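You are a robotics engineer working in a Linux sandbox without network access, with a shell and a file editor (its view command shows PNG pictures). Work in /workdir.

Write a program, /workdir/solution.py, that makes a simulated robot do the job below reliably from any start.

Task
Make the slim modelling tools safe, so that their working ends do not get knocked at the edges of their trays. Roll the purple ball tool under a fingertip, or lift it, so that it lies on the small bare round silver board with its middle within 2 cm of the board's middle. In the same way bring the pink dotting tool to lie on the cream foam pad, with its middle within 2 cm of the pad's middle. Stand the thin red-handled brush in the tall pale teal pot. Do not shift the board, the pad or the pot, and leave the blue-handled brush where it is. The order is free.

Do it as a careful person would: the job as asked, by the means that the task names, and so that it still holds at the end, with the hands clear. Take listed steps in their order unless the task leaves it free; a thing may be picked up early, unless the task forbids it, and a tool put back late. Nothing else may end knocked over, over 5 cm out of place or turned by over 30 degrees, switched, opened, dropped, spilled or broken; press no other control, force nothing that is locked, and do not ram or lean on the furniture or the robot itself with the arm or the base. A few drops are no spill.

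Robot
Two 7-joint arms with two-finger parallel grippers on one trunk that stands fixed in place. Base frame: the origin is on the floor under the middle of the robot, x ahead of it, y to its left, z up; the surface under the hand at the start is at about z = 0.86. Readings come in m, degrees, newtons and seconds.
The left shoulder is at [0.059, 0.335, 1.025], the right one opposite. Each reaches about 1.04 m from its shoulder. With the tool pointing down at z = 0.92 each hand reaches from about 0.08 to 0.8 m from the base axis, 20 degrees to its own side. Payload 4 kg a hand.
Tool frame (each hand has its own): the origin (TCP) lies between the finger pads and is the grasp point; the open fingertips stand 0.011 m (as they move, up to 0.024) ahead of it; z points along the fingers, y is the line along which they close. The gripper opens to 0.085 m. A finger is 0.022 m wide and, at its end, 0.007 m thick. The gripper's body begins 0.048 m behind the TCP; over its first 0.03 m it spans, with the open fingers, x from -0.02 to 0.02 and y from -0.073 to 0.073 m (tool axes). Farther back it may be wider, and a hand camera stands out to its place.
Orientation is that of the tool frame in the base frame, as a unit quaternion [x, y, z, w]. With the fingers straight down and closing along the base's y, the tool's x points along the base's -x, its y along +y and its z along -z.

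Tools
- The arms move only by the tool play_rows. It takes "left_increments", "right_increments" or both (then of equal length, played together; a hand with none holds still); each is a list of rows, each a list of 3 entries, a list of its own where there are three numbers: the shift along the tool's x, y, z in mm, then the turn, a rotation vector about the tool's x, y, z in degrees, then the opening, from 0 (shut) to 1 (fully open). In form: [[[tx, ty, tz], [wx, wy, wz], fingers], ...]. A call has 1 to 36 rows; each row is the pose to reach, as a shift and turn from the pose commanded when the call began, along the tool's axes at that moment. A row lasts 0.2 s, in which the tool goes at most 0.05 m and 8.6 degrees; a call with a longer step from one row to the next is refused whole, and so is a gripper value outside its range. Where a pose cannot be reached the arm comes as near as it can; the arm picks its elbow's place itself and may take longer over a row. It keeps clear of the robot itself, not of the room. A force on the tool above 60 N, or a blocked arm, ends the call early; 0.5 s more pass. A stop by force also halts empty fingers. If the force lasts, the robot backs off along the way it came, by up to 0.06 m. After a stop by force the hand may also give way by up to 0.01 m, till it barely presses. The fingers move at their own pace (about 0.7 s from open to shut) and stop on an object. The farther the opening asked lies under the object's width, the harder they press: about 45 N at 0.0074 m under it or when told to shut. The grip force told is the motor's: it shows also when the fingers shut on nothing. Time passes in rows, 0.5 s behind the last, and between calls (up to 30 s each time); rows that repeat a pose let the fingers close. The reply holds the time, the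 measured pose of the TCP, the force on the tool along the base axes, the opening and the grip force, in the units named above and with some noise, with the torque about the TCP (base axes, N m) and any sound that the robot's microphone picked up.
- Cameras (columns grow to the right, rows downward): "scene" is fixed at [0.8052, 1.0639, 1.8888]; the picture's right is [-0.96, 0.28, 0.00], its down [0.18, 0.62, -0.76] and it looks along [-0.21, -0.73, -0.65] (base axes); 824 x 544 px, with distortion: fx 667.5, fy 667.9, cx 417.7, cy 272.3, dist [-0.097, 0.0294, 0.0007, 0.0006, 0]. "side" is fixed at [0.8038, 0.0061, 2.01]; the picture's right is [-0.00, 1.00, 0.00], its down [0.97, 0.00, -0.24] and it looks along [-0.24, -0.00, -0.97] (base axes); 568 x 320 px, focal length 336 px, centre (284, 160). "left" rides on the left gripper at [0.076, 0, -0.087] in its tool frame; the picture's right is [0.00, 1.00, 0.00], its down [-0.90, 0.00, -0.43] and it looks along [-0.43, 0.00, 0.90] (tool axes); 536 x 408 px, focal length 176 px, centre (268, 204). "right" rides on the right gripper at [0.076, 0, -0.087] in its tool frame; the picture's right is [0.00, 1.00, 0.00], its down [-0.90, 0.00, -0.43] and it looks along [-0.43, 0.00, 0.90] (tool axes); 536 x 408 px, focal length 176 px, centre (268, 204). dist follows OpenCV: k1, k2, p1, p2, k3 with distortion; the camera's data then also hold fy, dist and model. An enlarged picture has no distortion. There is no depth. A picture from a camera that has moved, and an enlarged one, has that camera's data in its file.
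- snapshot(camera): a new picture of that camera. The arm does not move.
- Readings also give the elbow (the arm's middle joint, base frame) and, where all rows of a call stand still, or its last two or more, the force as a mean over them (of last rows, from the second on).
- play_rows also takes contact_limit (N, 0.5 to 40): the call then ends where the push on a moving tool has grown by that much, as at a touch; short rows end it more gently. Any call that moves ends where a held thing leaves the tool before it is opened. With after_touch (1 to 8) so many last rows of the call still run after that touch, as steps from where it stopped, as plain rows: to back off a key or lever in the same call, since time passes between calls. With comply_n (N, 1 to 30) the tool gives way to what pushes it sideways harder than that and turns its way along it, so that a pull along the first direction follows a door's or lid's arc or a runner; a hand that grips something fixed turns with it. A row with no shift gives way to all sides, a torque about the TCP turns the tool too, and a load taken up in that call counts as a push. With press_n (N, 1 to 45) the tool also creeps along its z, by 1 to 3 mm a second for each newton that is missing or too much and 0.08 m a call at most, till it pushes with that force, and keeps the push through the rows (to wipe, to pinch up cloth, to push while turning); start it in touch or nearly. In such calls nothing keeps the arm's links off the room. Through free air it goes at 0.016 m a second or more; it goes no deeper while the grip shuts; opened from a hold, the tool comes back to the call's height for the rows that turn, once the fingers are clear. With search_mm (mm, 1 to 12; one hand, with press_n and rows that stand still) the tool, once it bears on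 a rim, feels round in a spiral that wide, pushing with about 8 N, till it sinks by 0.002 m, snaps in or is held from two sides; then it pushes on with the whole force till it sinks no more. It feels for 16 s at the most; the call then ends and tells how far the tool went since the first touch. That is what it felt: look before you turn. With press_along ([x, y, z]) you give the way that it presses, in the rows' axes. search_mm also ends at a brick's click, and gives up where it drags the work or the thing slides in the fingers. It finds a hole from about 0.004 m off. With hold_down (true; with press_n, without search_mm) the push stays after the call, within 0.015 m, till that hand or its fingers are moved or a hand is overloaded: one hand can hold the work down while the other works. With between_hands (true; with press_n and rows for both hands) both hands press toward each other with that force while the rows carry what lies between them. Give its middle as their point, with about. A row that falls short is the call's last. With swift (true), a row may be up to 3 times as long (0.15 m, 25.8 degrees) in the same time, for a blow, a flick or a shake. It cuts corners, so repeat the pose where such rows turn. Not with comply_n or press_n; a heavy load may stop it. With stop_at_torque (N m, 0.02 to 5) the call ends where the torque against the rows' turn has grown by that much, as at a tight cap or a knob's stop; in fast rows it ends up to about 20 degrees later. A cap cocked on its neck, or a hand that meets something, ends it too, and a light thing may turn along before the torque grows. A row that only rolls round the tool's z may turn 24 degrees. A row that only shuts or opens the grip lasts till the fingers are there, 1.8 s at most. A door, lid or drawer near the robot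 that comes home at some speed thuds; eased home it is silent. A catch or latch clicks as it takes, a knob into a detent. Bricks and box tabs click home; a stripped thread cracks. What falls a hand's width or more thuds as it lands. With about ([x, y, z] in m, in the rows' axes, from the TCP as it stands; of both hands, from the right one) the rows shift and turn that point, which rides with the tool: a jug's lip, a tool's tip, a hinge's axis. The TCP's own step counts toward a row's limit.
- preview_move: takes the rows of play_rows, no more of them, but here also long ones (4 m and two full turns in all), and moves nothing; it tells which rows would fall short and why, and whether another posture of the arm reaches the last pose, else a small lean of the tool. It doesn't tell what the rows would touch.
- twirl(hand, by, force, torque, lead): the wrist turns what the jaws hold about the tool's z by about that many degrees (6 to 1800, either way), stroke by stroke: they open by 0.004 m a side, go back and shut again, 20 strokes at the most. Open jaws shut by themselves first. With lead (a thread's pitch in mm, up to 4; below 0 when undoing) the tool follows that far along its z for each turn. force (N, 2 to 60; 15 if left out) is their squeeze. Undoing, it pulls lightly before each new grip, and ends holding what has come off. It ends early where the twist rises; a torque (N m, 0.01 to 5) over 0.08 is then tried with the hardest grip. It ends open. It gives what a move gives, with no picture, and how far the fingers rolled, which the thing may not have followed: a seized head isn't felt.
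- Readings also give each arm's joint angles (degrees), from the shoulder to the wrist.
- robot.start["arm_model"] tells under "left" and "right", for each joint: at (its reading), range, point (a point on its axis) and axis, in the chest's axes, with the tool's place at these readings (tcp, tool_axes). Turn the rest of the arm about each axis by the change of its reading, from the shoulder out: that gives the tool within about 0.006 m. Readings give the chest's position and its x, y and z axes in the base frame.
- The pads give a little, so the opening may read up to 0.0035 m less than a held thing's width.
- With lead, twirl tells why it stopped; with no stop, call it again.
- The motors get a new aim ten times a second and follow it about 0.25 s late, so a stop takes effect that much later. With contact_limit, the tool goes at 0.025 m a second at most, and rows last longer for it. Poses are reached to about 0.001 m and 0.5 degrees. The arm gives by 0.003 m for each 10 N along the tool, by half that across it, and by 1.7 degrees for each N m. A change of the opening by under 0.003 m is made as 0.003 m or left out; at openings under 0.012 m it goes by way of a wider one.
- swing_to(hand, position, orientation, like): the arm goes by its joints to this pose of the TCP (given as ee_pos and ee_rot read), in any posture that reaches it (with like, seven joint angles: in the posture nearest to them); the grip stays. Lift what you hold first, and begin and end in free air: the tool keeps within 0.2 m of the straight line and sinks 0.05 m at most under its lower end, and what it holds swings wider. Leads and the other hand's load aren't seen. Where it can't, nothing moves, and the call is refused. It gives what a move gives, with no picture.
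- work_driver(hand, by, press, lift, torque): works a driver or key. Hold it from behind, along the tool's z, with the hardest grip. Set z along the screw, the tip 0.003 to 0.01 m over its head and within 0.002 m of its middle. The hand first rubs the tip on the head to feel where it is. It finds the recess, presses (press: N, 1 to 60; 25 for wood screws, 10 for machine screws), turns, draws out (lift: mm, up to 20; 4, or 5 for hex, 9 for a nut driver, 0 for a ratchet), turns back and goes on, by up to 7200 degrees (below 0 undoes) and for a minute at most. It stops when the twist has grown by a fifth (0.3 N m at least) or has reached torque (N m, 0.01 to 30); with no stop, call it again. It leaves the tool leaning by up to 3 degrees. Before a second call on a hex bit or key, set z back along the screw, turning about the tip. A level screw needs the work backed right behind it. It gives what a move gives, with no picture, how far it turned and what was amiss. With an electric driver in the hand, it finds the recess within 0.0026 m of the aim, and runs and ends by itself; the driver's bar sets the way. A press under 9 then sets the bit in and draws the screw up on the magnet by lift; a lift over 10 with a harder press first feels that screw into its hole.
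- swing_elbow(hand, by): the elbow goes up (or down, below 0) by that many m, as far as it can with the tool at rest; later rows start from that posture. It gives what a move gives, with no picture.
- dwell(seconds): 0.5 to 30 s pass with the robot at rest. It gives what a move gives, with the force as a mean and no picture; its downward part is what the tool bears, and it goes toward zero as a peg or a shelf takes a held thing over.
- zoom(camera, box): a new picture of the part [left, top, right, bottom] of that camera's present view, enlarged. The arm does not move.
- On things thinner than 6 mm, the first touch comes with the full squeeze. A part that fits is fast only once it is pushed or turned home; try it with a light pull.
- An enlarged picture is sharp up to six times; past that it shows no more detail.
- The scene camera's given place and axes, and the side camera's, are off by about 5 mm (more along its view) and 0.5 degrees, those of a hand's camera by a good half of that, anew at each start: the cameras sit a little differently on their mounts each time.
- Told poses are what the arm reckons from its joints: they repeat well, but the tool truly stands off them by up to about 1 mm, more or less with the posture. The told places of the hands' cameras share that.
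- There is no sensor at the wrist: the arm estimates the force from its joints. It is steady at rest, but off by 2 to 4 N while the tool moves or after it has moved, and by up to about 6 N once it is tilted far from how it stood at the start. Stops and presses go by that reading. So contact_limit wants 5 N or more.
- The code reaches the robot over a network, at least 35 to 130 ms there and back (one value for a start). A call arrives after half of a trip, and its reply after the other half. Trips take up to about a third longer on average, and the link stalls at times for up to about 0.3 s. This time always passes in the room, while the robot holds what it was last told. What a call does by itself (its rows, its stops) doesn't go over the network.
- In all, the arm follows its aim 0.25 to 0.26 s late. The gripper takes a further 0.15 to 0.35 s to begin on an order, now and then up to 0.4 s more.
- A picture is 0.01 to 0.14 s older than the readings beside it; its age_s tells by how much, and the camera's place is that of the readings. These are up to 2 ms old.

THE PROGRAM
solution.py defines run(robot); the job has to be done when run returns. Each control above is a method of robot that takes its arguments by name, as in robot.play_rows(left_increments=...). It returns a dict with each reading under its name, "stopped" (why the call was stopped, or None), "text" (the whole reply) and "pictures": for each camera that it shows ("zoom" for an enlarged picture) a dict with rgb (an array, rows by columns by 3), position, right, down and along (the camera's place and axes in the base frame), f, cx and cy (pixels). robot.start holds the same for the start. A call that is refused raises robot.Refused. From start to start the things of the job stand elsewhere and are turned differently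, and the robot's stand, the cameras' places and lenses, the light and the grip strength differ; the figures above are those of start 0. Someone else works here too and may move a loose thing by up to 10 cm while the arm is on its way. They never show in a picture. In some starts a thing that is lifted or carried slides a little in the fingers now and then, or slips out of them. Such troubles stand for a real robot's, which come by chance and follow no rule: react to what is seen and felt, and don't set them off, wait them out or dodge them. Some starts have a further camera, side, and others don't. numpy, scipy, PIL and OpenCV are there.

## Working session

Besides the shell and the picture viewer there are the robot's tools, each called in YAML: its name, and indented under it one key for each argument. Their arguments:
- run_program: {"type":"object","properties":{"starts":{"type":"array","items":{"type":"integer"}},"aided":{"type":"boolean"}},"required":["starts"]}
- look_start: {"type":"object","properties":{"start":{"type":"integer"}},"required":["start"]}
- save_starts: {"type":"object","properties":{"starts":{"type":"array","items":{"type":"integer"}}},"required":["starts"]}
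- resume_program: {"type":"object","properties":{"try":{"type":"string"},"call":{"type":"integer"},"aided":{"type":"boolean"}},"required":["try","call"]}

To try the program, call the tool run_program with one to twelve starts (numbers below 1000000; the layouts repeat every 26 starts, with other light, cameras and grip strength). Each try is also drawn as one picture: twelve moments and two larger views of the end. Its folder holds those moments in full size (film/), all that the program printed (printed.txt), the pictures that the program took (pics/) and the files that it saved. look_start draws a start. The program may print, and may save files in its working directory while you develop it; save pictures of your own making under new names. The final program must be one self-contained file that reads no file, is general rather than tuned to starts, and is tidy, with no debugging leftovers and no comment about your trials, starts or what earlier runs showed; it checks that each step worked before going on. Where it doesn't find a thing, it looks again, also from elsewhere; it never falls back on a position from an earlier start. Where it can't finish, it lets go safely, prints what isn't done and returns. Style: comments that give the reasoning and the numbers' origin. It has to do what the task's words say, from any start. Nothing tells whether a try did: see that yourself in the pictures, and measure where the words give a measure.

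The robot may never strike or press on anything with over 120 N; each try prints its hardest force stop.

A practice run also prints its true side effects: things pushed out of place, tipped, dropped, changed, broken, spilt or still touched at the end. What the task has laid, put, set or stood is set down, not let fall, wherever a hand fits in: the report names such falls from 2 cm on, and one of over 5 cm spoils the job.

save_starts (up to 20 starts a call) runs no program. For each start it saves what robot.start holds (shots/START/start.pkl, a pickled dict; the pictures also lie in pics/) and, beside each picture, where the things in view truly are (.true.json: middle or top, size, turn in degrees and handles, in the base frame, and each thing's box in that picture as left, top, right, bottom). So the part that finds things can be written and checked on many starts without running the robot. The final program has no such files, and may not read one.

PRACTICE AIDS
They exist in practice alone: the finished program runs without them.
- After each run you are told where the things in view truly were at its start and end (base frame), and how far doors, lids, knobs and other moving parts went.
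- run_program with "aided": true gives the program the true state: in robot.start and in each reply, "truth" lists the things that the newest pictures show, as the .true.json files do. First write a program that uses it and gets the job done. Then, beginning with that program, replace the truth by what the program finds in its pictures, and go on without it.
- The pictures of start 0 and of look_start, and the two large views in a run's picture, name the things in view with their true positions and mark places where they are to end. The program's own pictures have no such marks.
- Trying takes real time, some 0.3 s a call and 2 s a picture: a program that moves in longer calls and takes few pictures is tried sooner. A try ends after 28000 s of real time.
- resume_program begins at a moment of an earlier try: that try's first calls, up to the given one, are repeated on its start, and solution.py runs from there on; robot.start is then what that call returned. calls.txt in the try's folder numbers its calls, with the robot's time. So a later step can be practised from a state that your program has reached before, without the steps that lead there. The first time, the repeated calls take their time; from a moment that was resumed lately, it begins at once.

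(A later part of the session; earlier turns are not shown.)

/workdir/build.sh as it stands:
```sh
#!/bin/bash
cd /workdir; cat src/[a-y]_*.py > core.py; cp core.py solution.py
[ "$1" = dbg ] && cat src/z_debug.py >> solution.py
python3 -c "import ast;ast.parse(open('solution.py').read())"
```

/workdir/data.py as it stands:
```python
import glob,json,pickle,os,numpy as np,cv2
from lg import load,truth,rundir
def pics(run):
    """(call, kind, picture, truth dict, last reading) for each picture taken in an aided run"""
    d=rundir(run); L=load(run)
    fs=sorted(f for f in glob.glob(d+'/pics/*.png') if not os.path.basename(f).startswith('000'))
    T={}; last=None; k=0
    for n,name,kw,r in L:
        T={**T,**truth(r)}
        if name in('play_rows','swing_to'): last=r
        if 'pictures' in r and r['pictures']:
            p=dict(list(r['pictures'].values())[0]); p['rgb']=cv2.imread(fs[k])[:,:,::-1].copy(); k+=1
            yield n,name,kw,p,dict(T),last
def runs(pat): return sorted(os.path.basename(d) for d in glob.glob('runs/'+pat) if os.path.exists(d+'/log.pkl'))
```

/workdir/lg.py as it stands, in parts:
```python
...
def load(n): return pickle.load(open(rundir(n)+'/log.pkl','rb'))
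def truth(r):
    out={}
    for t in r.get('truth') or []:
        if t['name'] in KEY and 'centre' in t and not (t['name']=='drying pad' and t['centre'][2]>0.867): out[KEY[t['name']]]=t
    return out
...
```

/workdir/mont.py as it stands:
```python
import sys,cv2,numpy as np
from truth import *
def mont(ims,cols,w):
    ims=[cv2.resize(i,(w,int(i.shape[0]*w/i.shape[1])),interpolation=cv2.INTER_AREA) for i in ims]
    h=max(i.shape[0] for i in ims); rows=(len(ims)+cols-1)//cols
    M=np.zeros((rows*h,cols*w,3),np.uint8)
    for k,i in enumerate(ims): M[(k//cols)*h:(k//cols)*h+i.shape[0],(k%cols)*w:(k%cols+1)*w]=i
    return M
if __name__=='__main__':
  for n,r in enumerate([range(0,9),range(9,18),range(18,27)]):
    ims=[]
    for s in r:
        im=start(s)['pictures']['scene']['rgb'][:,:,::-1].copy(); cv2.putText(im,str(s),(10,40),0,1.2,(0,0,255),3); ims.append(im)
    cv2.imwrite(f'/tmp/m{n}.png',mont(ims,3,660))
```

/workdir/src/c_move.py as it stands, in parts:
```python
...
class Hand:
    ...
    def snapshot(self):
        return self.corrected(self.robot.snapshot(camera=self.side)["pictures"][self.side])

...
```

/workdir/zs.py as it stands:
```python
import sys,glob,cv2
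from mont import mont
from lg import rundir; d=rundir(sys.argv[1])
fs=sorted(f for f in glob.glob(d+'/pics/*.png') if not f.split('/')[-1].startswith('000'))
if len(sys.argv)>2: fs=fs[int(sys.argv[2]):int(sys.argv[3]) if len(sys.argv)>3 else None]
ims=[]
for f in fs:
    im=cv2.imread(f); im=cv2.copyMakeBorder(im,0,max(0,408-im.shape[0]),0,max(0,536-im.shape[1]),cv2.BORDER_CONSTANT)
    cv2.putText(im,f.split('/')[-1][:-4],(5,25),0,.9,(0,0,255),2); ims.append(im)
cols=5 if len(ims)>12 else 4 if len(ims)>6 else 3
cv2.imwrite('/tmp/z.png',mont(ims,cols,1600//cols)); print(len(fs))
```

```bash
cd /workdir && python3 ev.py '010_*'; for r in 4 14 18 24; do echo == $r; sed -n '/pot/,$p' runs/010_start$r/notes.txt | cut -c1-230 | head -40; done
```

```text
010_start1 
010_start11 60:brush SLIP at z0.92 t115.8; 81:brush SLIP at z0.92 t147.0
010_start13 
010_start14 
010_start15 
010_start18 80:brush SLIP at z1.11 t157.7
010_start19 
010_start20 57:brush SLIP at z0.92 t115.8; 74:brush slid [0 0 4] w0.0092->0.0092 z[0.872, 0.92]; 76:brush slid [ 1 -1 -3] w0.0092->0.0092 z[0.859, 0.872]
010_start22 62:brush SLIP at z0.92 t137.6
010_start24 
010_start25 
010_start4 
== 4
 44 sight pot (0.3160,-0.1350,0.955 az0 s0.74)
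 44 stands False
 47 sight red brush (0.6021,-0.2444,0.864 az-1 s0.98)
 48 turntable (0.7021,-0.3847,0.923 az0 s0.78)
 50 take BrushGrasp(station=0.025, toward_handle=False, pitch=0) clear 20 route [0.54 -0.24 0.92 f-1] [0.49 -0.29 0.92 f105]
 54 finger_offset -0.9
 54 sight red brush (0.6041,-0.2448,0.864 az-1 s0.97)
 60 sight pot (0.3170,-0.1360,0.955 az0 s0.74)
 60 stands False
 63 sight red brush (0.6027,-0.2421,0.864 az-1 s0.98)
 64 turntable (0.7021,-0.3862,0.923 az0 s0.75)
 66 take BrushGrasp(station=0.085, toward_handle=False, pitch=40) clear 11 route [0.60 -0.24 0.92 f-1] [0.48 -0.22 0.92 f105]
 70 finger_offset -0.9
 70 sight red brush (0.6035,-0.2419,0.864 az-1 s0.99)
 81 sight pot (0.3170,-0.1360,0.955 az0 s0.74)
 81 stands False
 86 sight red brush (0.4818,-0.2176,0.864 az105 s0.97)
 87 turntable (0.7021,-0.3862,0.923 az0 s0.75)
 88 take BrushGrasp(station=0.135, toward_handle=True, pitch=25) clear 20 route [0.47 -0.17 0.92 f-75] [0.47 -0.17 1.11 f-75] [0.32 -0.13 1.12 f-72]
 92 finger_offset -0.1
 92 sight red brush (0.4793,-0.2157,0.864 az105 s0.97)
 99 end [2.7189 0.5    1.2679]
 99 sight pot (0.3160,-0.1380,0.955 az0 s0.54)
107 sight pot (0.3170,-0.1350,0.955 az0 s0.75)
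107 stands True
111 sight ball tool (0.4713,0.3516,0.877 az258 s0.98)
111 sight board (0.4713,0.3546,0.872 az0 s0.83)
113 sight dotting tool (0.4504,0.0834,0.877 az270 s0.98)
113 sight pad (0.4459,0.0857,0.872 az90 s0.74)
117 sight pot (0.3170,-0.1350,0.955 az0 s0.76)
117 stands True
== 14
 43 sight pot (0.5090,-0.2930,0.955 az0 s0.66)
 43 stands False
 46 sight red brush (0.7210,-0.2201,0.864 az-1 s0.99)
 47 turntable (0.8010,-0.4771,0.923 az0 s0.76)
 49 take BrushGrasp(station=0.025, toward_handle=False, pitch=0) clear 20 route [0.66 -0.22 0.92 f-1] [0.58 -0.55 0.92 f90]
 53 finger_offset -2.8
 53 sight red brush (0.7269,-0.2232,0.864 az-1 s0.98)
 59 sight pot (0.5080,-0.2960,0.955 az0 s0.68)
 59 stands False
 62 sight red brush (0.7218,-0.2240,0.864 az358 s0.99)
 63 turntable (0.8025,-0.4801,0.923 az0 s0.70)
 65 take BrushGrasp(station=0.145, toward_handle=False, pitch=20) clear 20 route [0.79 -0.23 0.92 f-2] [0.76 -0.20 0.92 f-2] [0.54 -0.51 0.92 f-105]
 69 finger_offset -2.8
 69 sight red brush (0.7241,-0.2247,0.864 az358 s0.95)
 81 sight pot (0.5080,-0.2960,0.955 az0 s0.67)
 81 stands False
 84 sight red brush (0.5504,-0.4529,0.864 az255 s0.99)
 85 turntable (0.8025,-0.4801,0.923 az0 s0.70)
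 86 take BrushGrasp(station=0.135, toward_handle=True, pitch=25) clear 20 route [0.54 -0.50 0.92 f75] [0.54 -0.50 1.11 f75] [0.51 -0.30 1.12 f115]
 90 finger_offset -2.9
 90 sight red brush (0.5533,-0.4547,0.864 az255 s0.98)
 97 end [-2.7189  1.5    -1.2679]
 97 sight pot (0.5120,-0.2960,0.955 az0 s0.65)
105 sight pot (0.5090,-0.2960,0.955 az0 s0.70)
105 stands True
109 sight ball tool (0.5576,0.2938,0.877 az128 s0.98)
109 sight board (0.5561,0.2938,0.872 az0 s0.97)
111 sight dotting tool (0.5508,-0.0236,0.877 az90 s0.98)
111 sight pad (0.5508,-0.0213,0.872 az90 s0.94)
115 sight pot (0.5080,-0.2960,0.955 az0 s0.68)
115 stands True
== 18
 43 sight pot (0.6140,-0.3950,0.955 az0 s0.62)
 43 stands False
 46 sight red brush (0.8176,-0.3379,0.864 az178 s0.99)
 47 turntable (0.8058,-0.5824,0.923 az0 s0.96)
 49 take BrushGrasp(station=0.13, toward_handle=True, pitch=10) clear 20 route [0.78 -0.34 0.92 f-2] [0.78 -0.30 0.92 f-2] [0.52 -0.27 0.92 f-15]
 53 finger_offset 0.0
 53 sight red brush (0.8176,-0.3385,0.864 az178 s0.98)
 65 sight pot (0.6140,-0.3960,0.955 az0 s0.63)
 65 stands False
 68 sight red brush (0.5596,-0.2789,0.864 az165 s0.96)
 69 turntable (0.8058,-0.5824,0.923 az0 s0.96)
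 70 take BrushGrasp(station=0.135, toward_handle=True, pitch=25) clear 20 route [0.51 -0.27 0.92 f-15] [0.51 -0.27 1.11 f-15] [0.61 -0.40 1.12 f104]
 74 finger_offset 0.3
 74 sight red brush (0.5597,-0.2801,0.864 az165 s0.97)
 82 sight pot (0.6140,-0.3960,0.955 az0 s0.63)
 82 stands False
 85 sight red brush (0.5540,-0.2854,0.864 az184 s0.98)
 86 turntable (0.8058,-0.5824,0.923 az0 s0.96)
 87 take BrushGrasp(station=0.135, toward_handle=True, pitch=25) clear 20 route [0.50 -0.29 0.92 f4] [0.50 -0.29 1.11 f4] [0.61 -0.40 1.12 f104]
 91 finger_offset 0.2
 91 sight red brush (0.5540,-0.2857,0.864 az185 s0.98)
 98 end [-0.9063  0.     -0.4226]
 98 sight pot (0.6120,-0.3920,0.955 az0 s0.68)
111 sight pot (0.6140,-0.3960,0.955 az0 s0.64)
111 stands True
115 sight ball tool (0.5896,0.2295,0.877 az105 s0.98)
115 sight board (0.5911,0.2310,0.872 az0 s0.92)
119 sight dotting tool (0.5463,-0.1194,0.877 az90 s0.98)
119 sight pad (0.5530,-0.1172,0.872 az90 s0.81)
121 sight pot (0.6140,-0.3960,0.955 az0 s0.64)
121 stands True
== 24
 51 sight pot (0.5810,-0.5760,0.955 az0 s0.70)
 51 stands False
 54 sight red brush (0.7622,-0.3461,0.864 az361 s0.98)
 55 turntable (0.8066,-0.5825,0.923 az0 s0.88)
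 57 take BrushGrasp(station=0.13, toward_handle=False, pitch=20) clear 20 route [0.81 -0.35 0.92 f1] [0.55 -0.39 0.92 f-120]
 61 finger_offset 4.6
 61 sight red brush (0.7623,-0.3456,0.864 az1 s0.95)
 72 sight pot (0.5810,-0.5760,0.955 az0 s0.67)
 72 stands False
 75 sight red brush (0.5833,-0.3468,0.864 az240 s0.99)
 76 turntable (0.8066,-0.5825,0.923 az0 s0.88)
 77 take BrushGrasp(station=0.135, toward_handle=True, pitch=25) clear 20 route [0.56 -0.39 0.92 f60] [0.56 -0.39 1.11 f60] [0.58 -0.58 1.12 f85]
 81 finger_offset 4.6
 81 sight red brush (0.5807,-0.3453,0.864 az240 s0.98)
 88 end [-2.7189 -1.     -1.2679]
 88 sight pot (0.5790,-0.5730,0.955 az0 s0.70)
103 sight pot (0.5810,-0.5760,0.955 az0 s0.68)
103 stands True
107 sight ball tool (0.5163,0.0565,0.877 az182 s0.98)
107 sight board (0.5208,0.0565,0.872 az0 s0.82)
111 sight dotting tool (0.5510,-0.1225,0.877 az270 s0.99)
111 sight pad (0.5555,-0.1225,0.872 az90 s0.68)
113 sight pot (0.5810,-0.5760,0.955 az0 s0.69)
113 stands True
```

```bash
cd /workdir && python3 lg.py 010_start4 54 58 all; python3 lg.py 010_start14 53 57 all;  python3 - <<'E'
from lg import *
from scipy.spatial.transform import Rotation as R
for run,a,b in(('010_start24',88,102),('010_start18',99,110)):
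    for n,name,kw,r in load(run):
        if a<=n<=b and name in('play_rows','swing_to'):
            rows=kw.get('right_increments'); print(n,name,r['right_ee_pos'],r['right_joint angles'],rows and (len(rows),np.round(rows[-1][0]),np.round(rows[-1][1])), r['text'][:200] if n==b-3 else '')
E
```

```text
 54 zoom r
 55 play_ r t113.9 p[ 0.5471 -0.2436  0.9295] w0.014 F[1.5, 1.2, 0.1]
 56 play_ r t117.9 p[ 0.5468 -0.2437  0.886 ] w0.014 F[2.1, 1.9, 1.2] feel
 57 play_ r t119.6 p[ 0.547  -0.2432  0.8881] w0.0 F[1.7, 0.6, 4.4] | brush ((0.631, -0.242, 0.865), -1.0, 19)
 58 play_ r t122.2 p[ 0.5465 -0.2436  1.1078] w0.0 F[2.1, -1.4, -0.1] | brush ((0.631, -0.242, 0.865), -1.0, 18)
 53 zoom r
 54 play_ r t112.5 p[ 0.6686 -0.2222  0.9299] w0.0143 F[1.5, 1.3, 2.0]
 55 play_ r t116.5 p[ 0.6696 -0.2219  0.8853] w0.0143 F[0.6, 1.1, 2.4] feel
 56 play_ r t118.4 p[ 0.67   -0.222   0.8876] w0.0 F[0.7, 0.7, 5.5] | brush ((0.756, -0.227, 0.865), -2.0, 23)
 57 play_ r t121.0 p[ 0.6399 -0.2264  1.1079] w0.0 F[0.8, 0.2, 0.9] | brush ((0.756, -0.226, 0.865), -2.0, 18)
89 play_rows [0.5751, -0.6196, 1.1089] [-7.9, 32.6, 4.8, 62.7, 36.4, 81.4, 92.0] (5, array([-24.,  -1.,  34.]), array([-0., -0.,  0.])) 
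90 play_rows [0.5763, -0.6194, 1.0714] [-7.9, 33.8, 4.8, 67.3, 36.6, 77.0, 88.7] (15, array([24.,  1., 29.]), array([ 0.,  1., -0.])) 
91 play_rows [0.5785, -0.5911, 1.0009] [-3.8, 36.0, 6.8, 76.7, 36.9, 68.6, 80.1] (28, array([66., -0., 38.]), array([-0.,  0.,  0.])) 
92 play_rows [0.5785, -0.5911, 1.0009] [-3.8, 36.0, 6.8, 76.7, 36.9, 68.6, 80.1] (3, array([0, 0, 0]), array([0, 0, 0])) 
93 play_rows [0.5805, -0.5634, 1.036] [-1.3, 34.7, 6.1, 72.3, 36.0, 75.8, 81.7] (4, array([  0.,   0., -45.]), array([ 0.,  0., -0.])) 
94 play_rows [0.5874, -0.4816, 1.1405] [6.4, 33.0, 5.1, 55.8, 35.3, 95.2, 85.1] (7, array([   0.,   -1., -132.]), array([-0., -0.,  0.])) 
95 play_rows [0.5688, -0.5047, 1.1412] [4.4, 46.5, 47.6, 29.2, -8.3, 117.4, 78.5] (24, array([-59., -48.,  47.]), array([ 37.,  25., 105.])) 
96 play_rows [0.5664, -0.5058, 1.14] [1.0, 45.0, 34.1, 29.2, 0.5, 117.3, 74.1] (17, array([-53.,   4.,  26.]), array([17., 21., 72.])) 
97 play_rows [0.5623, -0.5084, 1.1391] [-3.8, 43.5, 19.8, 29.5, 8.2, 117.5, 66.9] (16, array([-51.,   6.,  23.]), array([16., 20., 72.])) 
98 play_rows [0.5587, -0.5095, 1.1385] [0.1, 44.4, 40.1, 30.4, -7.5, 117.7, 70.0] (16, array([-47.,  11.,  19.]), array([15., 19., 68.])) 
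99 play_rows [0.5538, -0.5134, 1.1392] [-9.2, 41.6, 11.5, 31.1, 8.3, 117.2, 56.4] (15, array([-44.,  15.,  16.]), array([13., 18., 65.])) time_s: 208.2
left_ee_pos: [0.4398, 0.4499, 1.1599]
left_ee_rot: [1.0, -0.001, 0.001, -0.001]
left_wrist_force: [0.7, -0.4, -0.9]
left_moment: [-0.11, 0.24, 0.01]
left_width: 0.0204
left_finger_force:
100 play_rows [0.5522, -0.5148, 1.1369] [-6.9, 42.0, 22.2, 31.4, 0.4, 117.2, 58.3] (14, array([-37.,  20.,  12.]), array([11., 15., 59.])) 
101 play_rows [0.5498, -0.5183, 1.1383] [-11.4, 41.0, 12.6, 31.4, 3.7, 117.1, 50.8] (14, array([-35.,  21.,   8.]), array([10., 15., 57.])) 
102 play_rows [0.5337, -0.5521, 1.1405] [-17.3, 31.1, 17.7, 47.6, -9.0, 102.5, 6.0] (12, array([-30.,  22.,   6.]), array([ 7., 13., 52.])) 
99 play_rows [0.6226, -0.4382, 1.1105] [1.1, 31.0, -14.0, 66.2, 46.2, 85.3, 85.5] (4, array([-23.,  -1.,  32.]), array([ 0.,  0., -0.])) 
100 play_rows [0.6229, -0.4376, 1.0737] [1.0, 32.0, -13.7, 71.3, 46.7, 80.8, 81.3] (15, array([24.,  0., 28.]), array([ 0., -0., -0.])) 
101 play_rows [0.616, -0.41, 1.0029] [4.4, 35.2, -12.9, 79.5, 48.5, 74.9, 71.2] (28, array([67., -0., 38.]), array([ 0., -0., -0.])) 
102 play_rows [0.616, -0.41, 1.003] [4.4, 35.2, -12.9, 79.5, 48.5, 74.9, 71.2] (3, array([0, 0, 0]), array([0, 0, 0])) 
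103 play_rows [0.6094, -0.3825, 1.038] [7.0, 33.1, -13.7, 76.2, 46.9, 80.3, 72.4] (4, array([  0.,  -0., -45.]), array([-0.,  0.,  0.])) 
104 play_rows [0.5892, -0.3027, 1.1393] [16.6, 31.9, -14.6, 59.6, 45.4, 99.4, 77.4] (7, array([   0.,    0., -131.]), array([ 0.,  0., -0.])) 
105 play_rows [0.5794, -0.3337, 1.141] [18.5, 43.0, 28.2, 32.0, 3.8, 118.0, 68.3] (24, array([-59., -46.,  47.]), array([ 37.,  26., 105.])) 
106 play_rows [0.5772, -0.3369, 1.1408] [17.4, 42.5, 28.1, 32.3, 2.3, 118.0, 65.8] (16, array([-50.,  10.,  23.]), array([15., 21., 67.])) 
107 play_rows [0.576, -0.3395, 1.1418] [14.6, 41.2, 22.1, 33.0, 4.2, 117.6, 60.6] (15, array([-46.,  13.,  20.]), array([13., 20., 64.])) time_s: 208.5
left_ee_pos: [0.4398, 0.4498, 1.1602]
left_ee_rot: [1.0, -0.002, 0.0, -0.002]
left_wrist_force: [-1.9, 0.3, 0.0]
left_moment: [-0.1, -0.31, 0.09]
left_width: 0.0205
left_finger_force: 0.
108 play_rows [0.574, -0.3416, 1.14] [15.1, 41.2, 25.7, 33.7, 1.0, 117.4, 60.6] (14, array([-43.,  15.,  18.]), array([12., 18., 61.])) 
109 play_rows [0.5732, -0.3461, 1.1418] [10.3, 40.2, 16.0, 33.3, 4.2, 117.7, 52.7] (14, array([-41.,  17.,  15.]), array([11., 17., 59.])) 
110 play_rows [0.5616, -0.3869, 1.14] [4.7, 27.7, 22.4, 54.0, -10.3, 99.7, 8.0] (13, array([-35.,  19.,  13.]), array([ 9., 15., 54.])) 
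```

```bash
cd /workdir && python3 lg.py 010_start20 54 80 all | cut -c1-200; grep take runs/010_start20/notes.txt; python3 lg.py 010_start11 54 62 all | cut -c1-200;  grep take runs/010_start11/notes.txt; python3 - <<'E'
from lg import *
for n,name,kw,r in load('010_start20'):
    if n in (72,73,74,75,76): print(n,truth(r).get('brush'))
E
```

```text
 54 play_ r t108.7 p[ 0.6605 -0.2939  0.9304] w0.0205 F[-0.4, 1.8, 0.6]
 55 play_ r t112.9 p[ 0.6607 -0.2929  0.8851] w0.0205 F[0.5, 0.7, 1.5] feel
 56 play_ r t114.5 p[ 0.6607 -0.2929  0.8852] w0.0092 F[0.5, 0.8, 1.5] | brush ((0.64, -0.294, 0.865), 1.0, 1)
 57 play_ r t115.8 p[ 0.6608 -0.2929  0.9204] w0.0 F[1.4, 0.2, -0.8] STOP stopped in row 4 (right hand): the held thing left the tool; the commanded pose is now the measured one | brush ((0.644, -0.29
 58 play_ r t118.2 p[ 0.6503 -0.2935  1.1102] w0.0 F[0.6, 1.1, 0.6]
 59 play_ r t121.2 p[ 0.3963 -0.3922  1.1091] w0.0 F[3.3, 0.8, 0.6]
 60 zoom r
 61 snaps r
 62 play_ r t124.4 p[ 0.611  -0.2968  1.1103] w0.0 F[1.5, 0.8, 0.2]
 63 zoom r
 64 snaps r
 65 previ r
 66 previ r
 67 play_ r t129.4 p[ 0.6109 -0.2969  1.1106] w0.0188 F[1.6, 0.8, 0.3]
 68 play_ r t130.8 p[ 0.6517 -0.2955  1.1103] w0.0188 F[-0.4, 0.5, 1.4]
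 69 play_ r t133.2 p[ 0.661  -0.2953  0.9303] w0.0188 F[0.5, 0.1, -0.4]
 70 zoom r
 71 play_ r t134.8 p[ 0.6656 -0.2959  0.9298] w0.0188 F[-0.4, -0.7, -0.5]
 72 play_ r t138.9 p[ 0.6655 -0.2951  0.8847] w0.0188 F[1.0, 1.9, 2.2] feel
 73 play_ r t140.5 p[ 0.6655 -0.2951  0.8847] w0.0092 F[2.0, 1.1, 2.3] | brush ((0.644, -0.297, 0.865), 2.0, 20)
 74 play_ r t141.9 p[ 0.6651 -0.2953  0.9199] w0.0092 F[0.6, 0.4, 1.0] | brush ((0.644, -0.297, 0.896), 2.0, 19)
 75 play_ r t146.3 p[ 0.4909 -0.1964  0.9201] w0.0092 F[0.3, 0.0, 0.6] | brush ((0.49, -0.176, 0.896), -89.0, 19)
 76 play_ r t149.8 p[ 0.4912 -0.1964  0.8854] w0.0092 F[1.3, 0.7, 2.4] feel | brush ((0.491, -0.176, 0.865), -90.0, 16)
 77 play_ r t151.4 p[ 0.4912 -0.1964  0.8854] w0.0191 F[1.3, 0.7, 2.1] | brush ((0.491, -0.176, 0.865), -90.0, 18)
 78 play_ r t152.8 p[ 0.4914 -0.1963  0.9306] w0.0191 F[0.4, 0.7, 0.2]
 79 play_ r t155.0 p[ 0.4917 -0.1967  1.11  ] w0.0191 F[2.2, 1.1, 1.1]
 80 play_ r t159.0 p[ 0.3943 -0.3925  1.1103] w0.0191 F[0.1, 1.1, 0.6]
 49 take BrushGrasp(station=0.13, toward_handle=False, pitch=0) clear 20 route [0.66 -0.29 0.92 f1] [0.50 -0.19 0.92 f-90]
 66 take BrushGrasp(station=0.13, toward_handle=False, pitch=0) clear 20 route [0.66 -0.30 0.92 f1] [0.49 -0.20 0.92 f-90]
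 86 take BrushGrasp(station=0.135, toward_handle=True, pitch=25) clear 20 route [0.49 -0.20 0.92 f90] [0.49 -0.20 1.11 f90] [0.44 -0.40 1.12 f100]
 54 zoom r
 55 play_ r t104.8 p[ 0.6198 -0.3412  0.9302] w0.0147 F[-3.3, 0.1, 1.1]
 56 play_ r t109.0 p[ 0.6195 -0.3413  0.8848] w0.0147 F[-2.7, -0.7, -0.4] feel
 57 play_ r t110.5 p[ 0.6195 -0.3413  0.8849] w0.0053 F[-2.7, -0.8, -0.4] | brush ((0.689, -0.34, 0.865), 1.0, 0)
 58 play_ r t111.8 p[ 0.6202 -0.3414  0.9198] w0.0053 F[-1.5, -1.3, 0.9] | brush ((0.689, -0.34, 0.9), 1.0, 0)
 59 play_ r t113.4 p[ 0.6183 -0.3018  0.92  ] w0.0053 F[-2.8, -0.2, -0.6] | brush ((0.688, -0.3, 0.9), 2.0, 0)
 60 play_ r t115.8 p[ 0.5103 -0.3331  0.92  ] w0.0 F[-1.9, -0.3, -0.9] STOP stopped in row 9 (right hand): the held thing left the tool; the commanded pose is now the measured one | brush ((0.606, -0.
 61 play_ r t118.1 p[ 0.5098 -0.3334  1.1097] w0.0 F[-3.0, 0.9, -0.6]
 62 play_ r t121.5 p[ 0.5104 -0.4125  1.1101] w0.0 F[-3.1, -0.5, -0.3]
 50 take BrushGrasp(station=0.04, toward_handle=False, pitch=0) clear 7 route [0.62 -0.34 0.92 f2] [0.62 -0.30 0.92 f2] [0.43 -0.36 0.92 f90]
 71 take BrushGrasp(station=0.145, toward_handle=False, pitch=10) clear 20 route [0.64 -0.25 0.92 f29] [0.67 -0.23 0.92 f29] [0.46 -0.33 0.92 f-105]
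 90 take BrushGrasp(station=0.13, toward_handle=False, pitch=0) clear 20 route [0.56 -0.26 0.92 f-27] [0.49 -0.28 0.92 f-120]
110 take BrushGrasp(station=0.135, toward_handle=True, pitch=25) clear 20 route [0.49 -0.29 0.92 f60] [0.49 -0.29 1.11 f60] [0.56 -0.42 1.12 f100]
72 {'name': 'dusting brush', 'centre': [0.644, -0.297, 0.865], 'size': [0.225, 0.009, 0.01], 'yaw': 1.0, 'tilt': 18, 'foot_top_z': [0.859, 0.871]}
73 {'name': 'dusting brush', 'centre': [0.644, -0.297, 0.865], 'size': [0.225, 0.009, 0.01], 'yaw': 2.0, 'tilt': 20, 'foot_top_z': [0.858, 0.871]}
74 {'name': 'dusting brush', 'centre': [0.644, -0.297, 0.896], 'size': [0.225, 0.009, 0.01], 'yaw': 2.0, 'tilt': 19, 'foot_top_z': [0.872, 0.92]}
75 {'name': 'dusting brush', 'centre': [0.49, -0.176, 0.896], 'size': [0.225, 0.009, 0.01], 'yaw': -89.0, 'tilt': 19, 'foot_top_z': [0.872, 0.919]}
76 {'name': 'dusting brush', 'centre': [0.491, -0.176, 0.865], 'size': [0.225, 0.009, 0.01], 'yaw': -90.0, 'tilt': 16, 'foot_top_z': [0.859, 0.872]}
```

```bash
cd /workdir && tail -12 runs/010_start20/notes.txt; cat > solution.py <<'E'
def run(robot):
    robot.snapshot(camera="right")
    robot.zoom(camera="right", box=[168, 60, 368, 340])
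E
```

```text
 90 finger_offset 1.4
 90 sight red brush (0.4904,-0.1447,0.864 az270 s0.98)
 97 end [-0.9063 -2.     -0.4226]
 97 sight pot (0.4430,-0.4010,0.955 az0 s0.67)
105 sight pot (0.4440,-0.4010,0.955 az0 s0.62)
105 stands True
109 sight ball tool (0.4339,0.2768,0.877 az344 s0.98)
109 sight board (0.4339,0.2753,0.872 az0 s0.89)
113 sight dotting tool (0.3979,-0.0718,0.877 az90 s0.99)
113 sight pad (0.4024,-0.0673,0.872 az90 s0.75)
115 sight pot (0.4440,-0.4010,0.955 az0 s0.64)
115 stands True
```

resume_program:
  try: "010_start20"
  call: 96
  aided: true

```text
start 20: the program ran to its end; ended at 187 s after 2 calls; force stops 0; side effects: brush red is still touched; picture: runs/011_start20/film.png
truly, at the start (base frame, m): ball tool middle [0.424, 0.238, 0.877], turned 164.0 degrees; small cake board middle [0.434, 0.277, 0.866], turned 164.0 degrees; dotting tool middle [0.365, -0.104, 0.877], turned -90.0 degrees; cream drying pad top [0.4, -0.07, 0.872], turned -90.0 degrees; dusting brush middle [0.64, -0.295, 0.865], turned 1.0 degrees; brush pot top [0.444, -0.401, 0.868], turned 43.0 degrees; drying pad middle [0.4, -0.07, 0.866], turned -90.0 degrees; brush pot middle [0.444, -0.401, 0.908], turned 43.0 degrees; sugar roof panel middle [0.66, -0.16, 0.865], turned -90.0 degrees; glue brush middle [0.635, -0.335, 0.865], turned -2.0 degrees; sugar blossom middle [0.595, 0.185, 0.877], turned -90.0 degrees; sugar roof panel middle [0.67, -0.07, 0.865], turned -90.0 degrees; sugar blossom middle [0.598, 0.218, 0.877], turned -67.0 degrees; sugar blossom middle [0.596, 0.251, 0.877], turned -44.0 degrees; sugar bird middle [0.657, 0.193, 0.877], turned -82.0 degrees; sugar perch middle [0.602, 0.295, 0.88], turned -90.0 degrees
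truly, at the end (base frame, m): ball tool middle [0.436, 0.277, 0.877], turned 164.0 degrees; small cake board middle [0.434, 0.277, 0.866], turned 164.0 degrees; dotting tool middle [0.398, -0.076, 0.877], turned -90.0 degrees; cream drying pad top [0.4, -0.07, 0.872], turned -90.0 degrees; dusting brush middle [0.447, -0.415, 1.091], turned -78.0 degrees; brush pot top [0.444, -0.401, 0.868], turned 43.0 degrees; brush pot middle [0.444, -0.401, 0.908], turned 43.0 degrees; display cake middle [0.655, -0.535, 0.992], turned -90.0 degrees; display board middle [0.655, -0.535, 0.937], turned -90.0 degrees; turntable plate middle [0.655, -0.535, 0.925], turned to -0.0 degrees (shut 0.0, open 360.0); gum paste sheet middle [0.59, 0.46, 0.872]; glue brush middle [0.635, -0.335, 0.865], turned -2.0 degrees; rolling board middle [0.595, 0.515, 0.865], turned -89.0 degrees; gum paste ball middle [0.6, 0.58, 0.884]; cake turntable middle [0.655, -0.535, 0.888], turned -90.0 degrees; sugar perch middle [0.602, 0.295, 0.88], turned -90.0 degrees
truly, parts that move: turntable plate turns from 0 (shut) to 360 (open) degrees: -0 at the start, -0 to -0 on the way, -0 at the end
```

```bash
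cd /workdir && ./build.sh dbg; ls runs/011_start20/pics; python3 zs.py 011_start20 -2; python3 - <<'E'
import cv2,glob,numpy as np
fs=sorted(glob.glob('/workdir/runs/011_start20/pics/*.png'))[-2:]
a,b=[cv2.imread(f) for f in fs]; h=600
cv2.imwrite('/tmp/z.png',np.hstack([cv2.resize(x,(x.shape[1]*h//x.shape[0],h)) for x in(a,b)]))
E
```

```text
123_right.json
123_right.png
124_zoom.json
124_zoom.png
2
```

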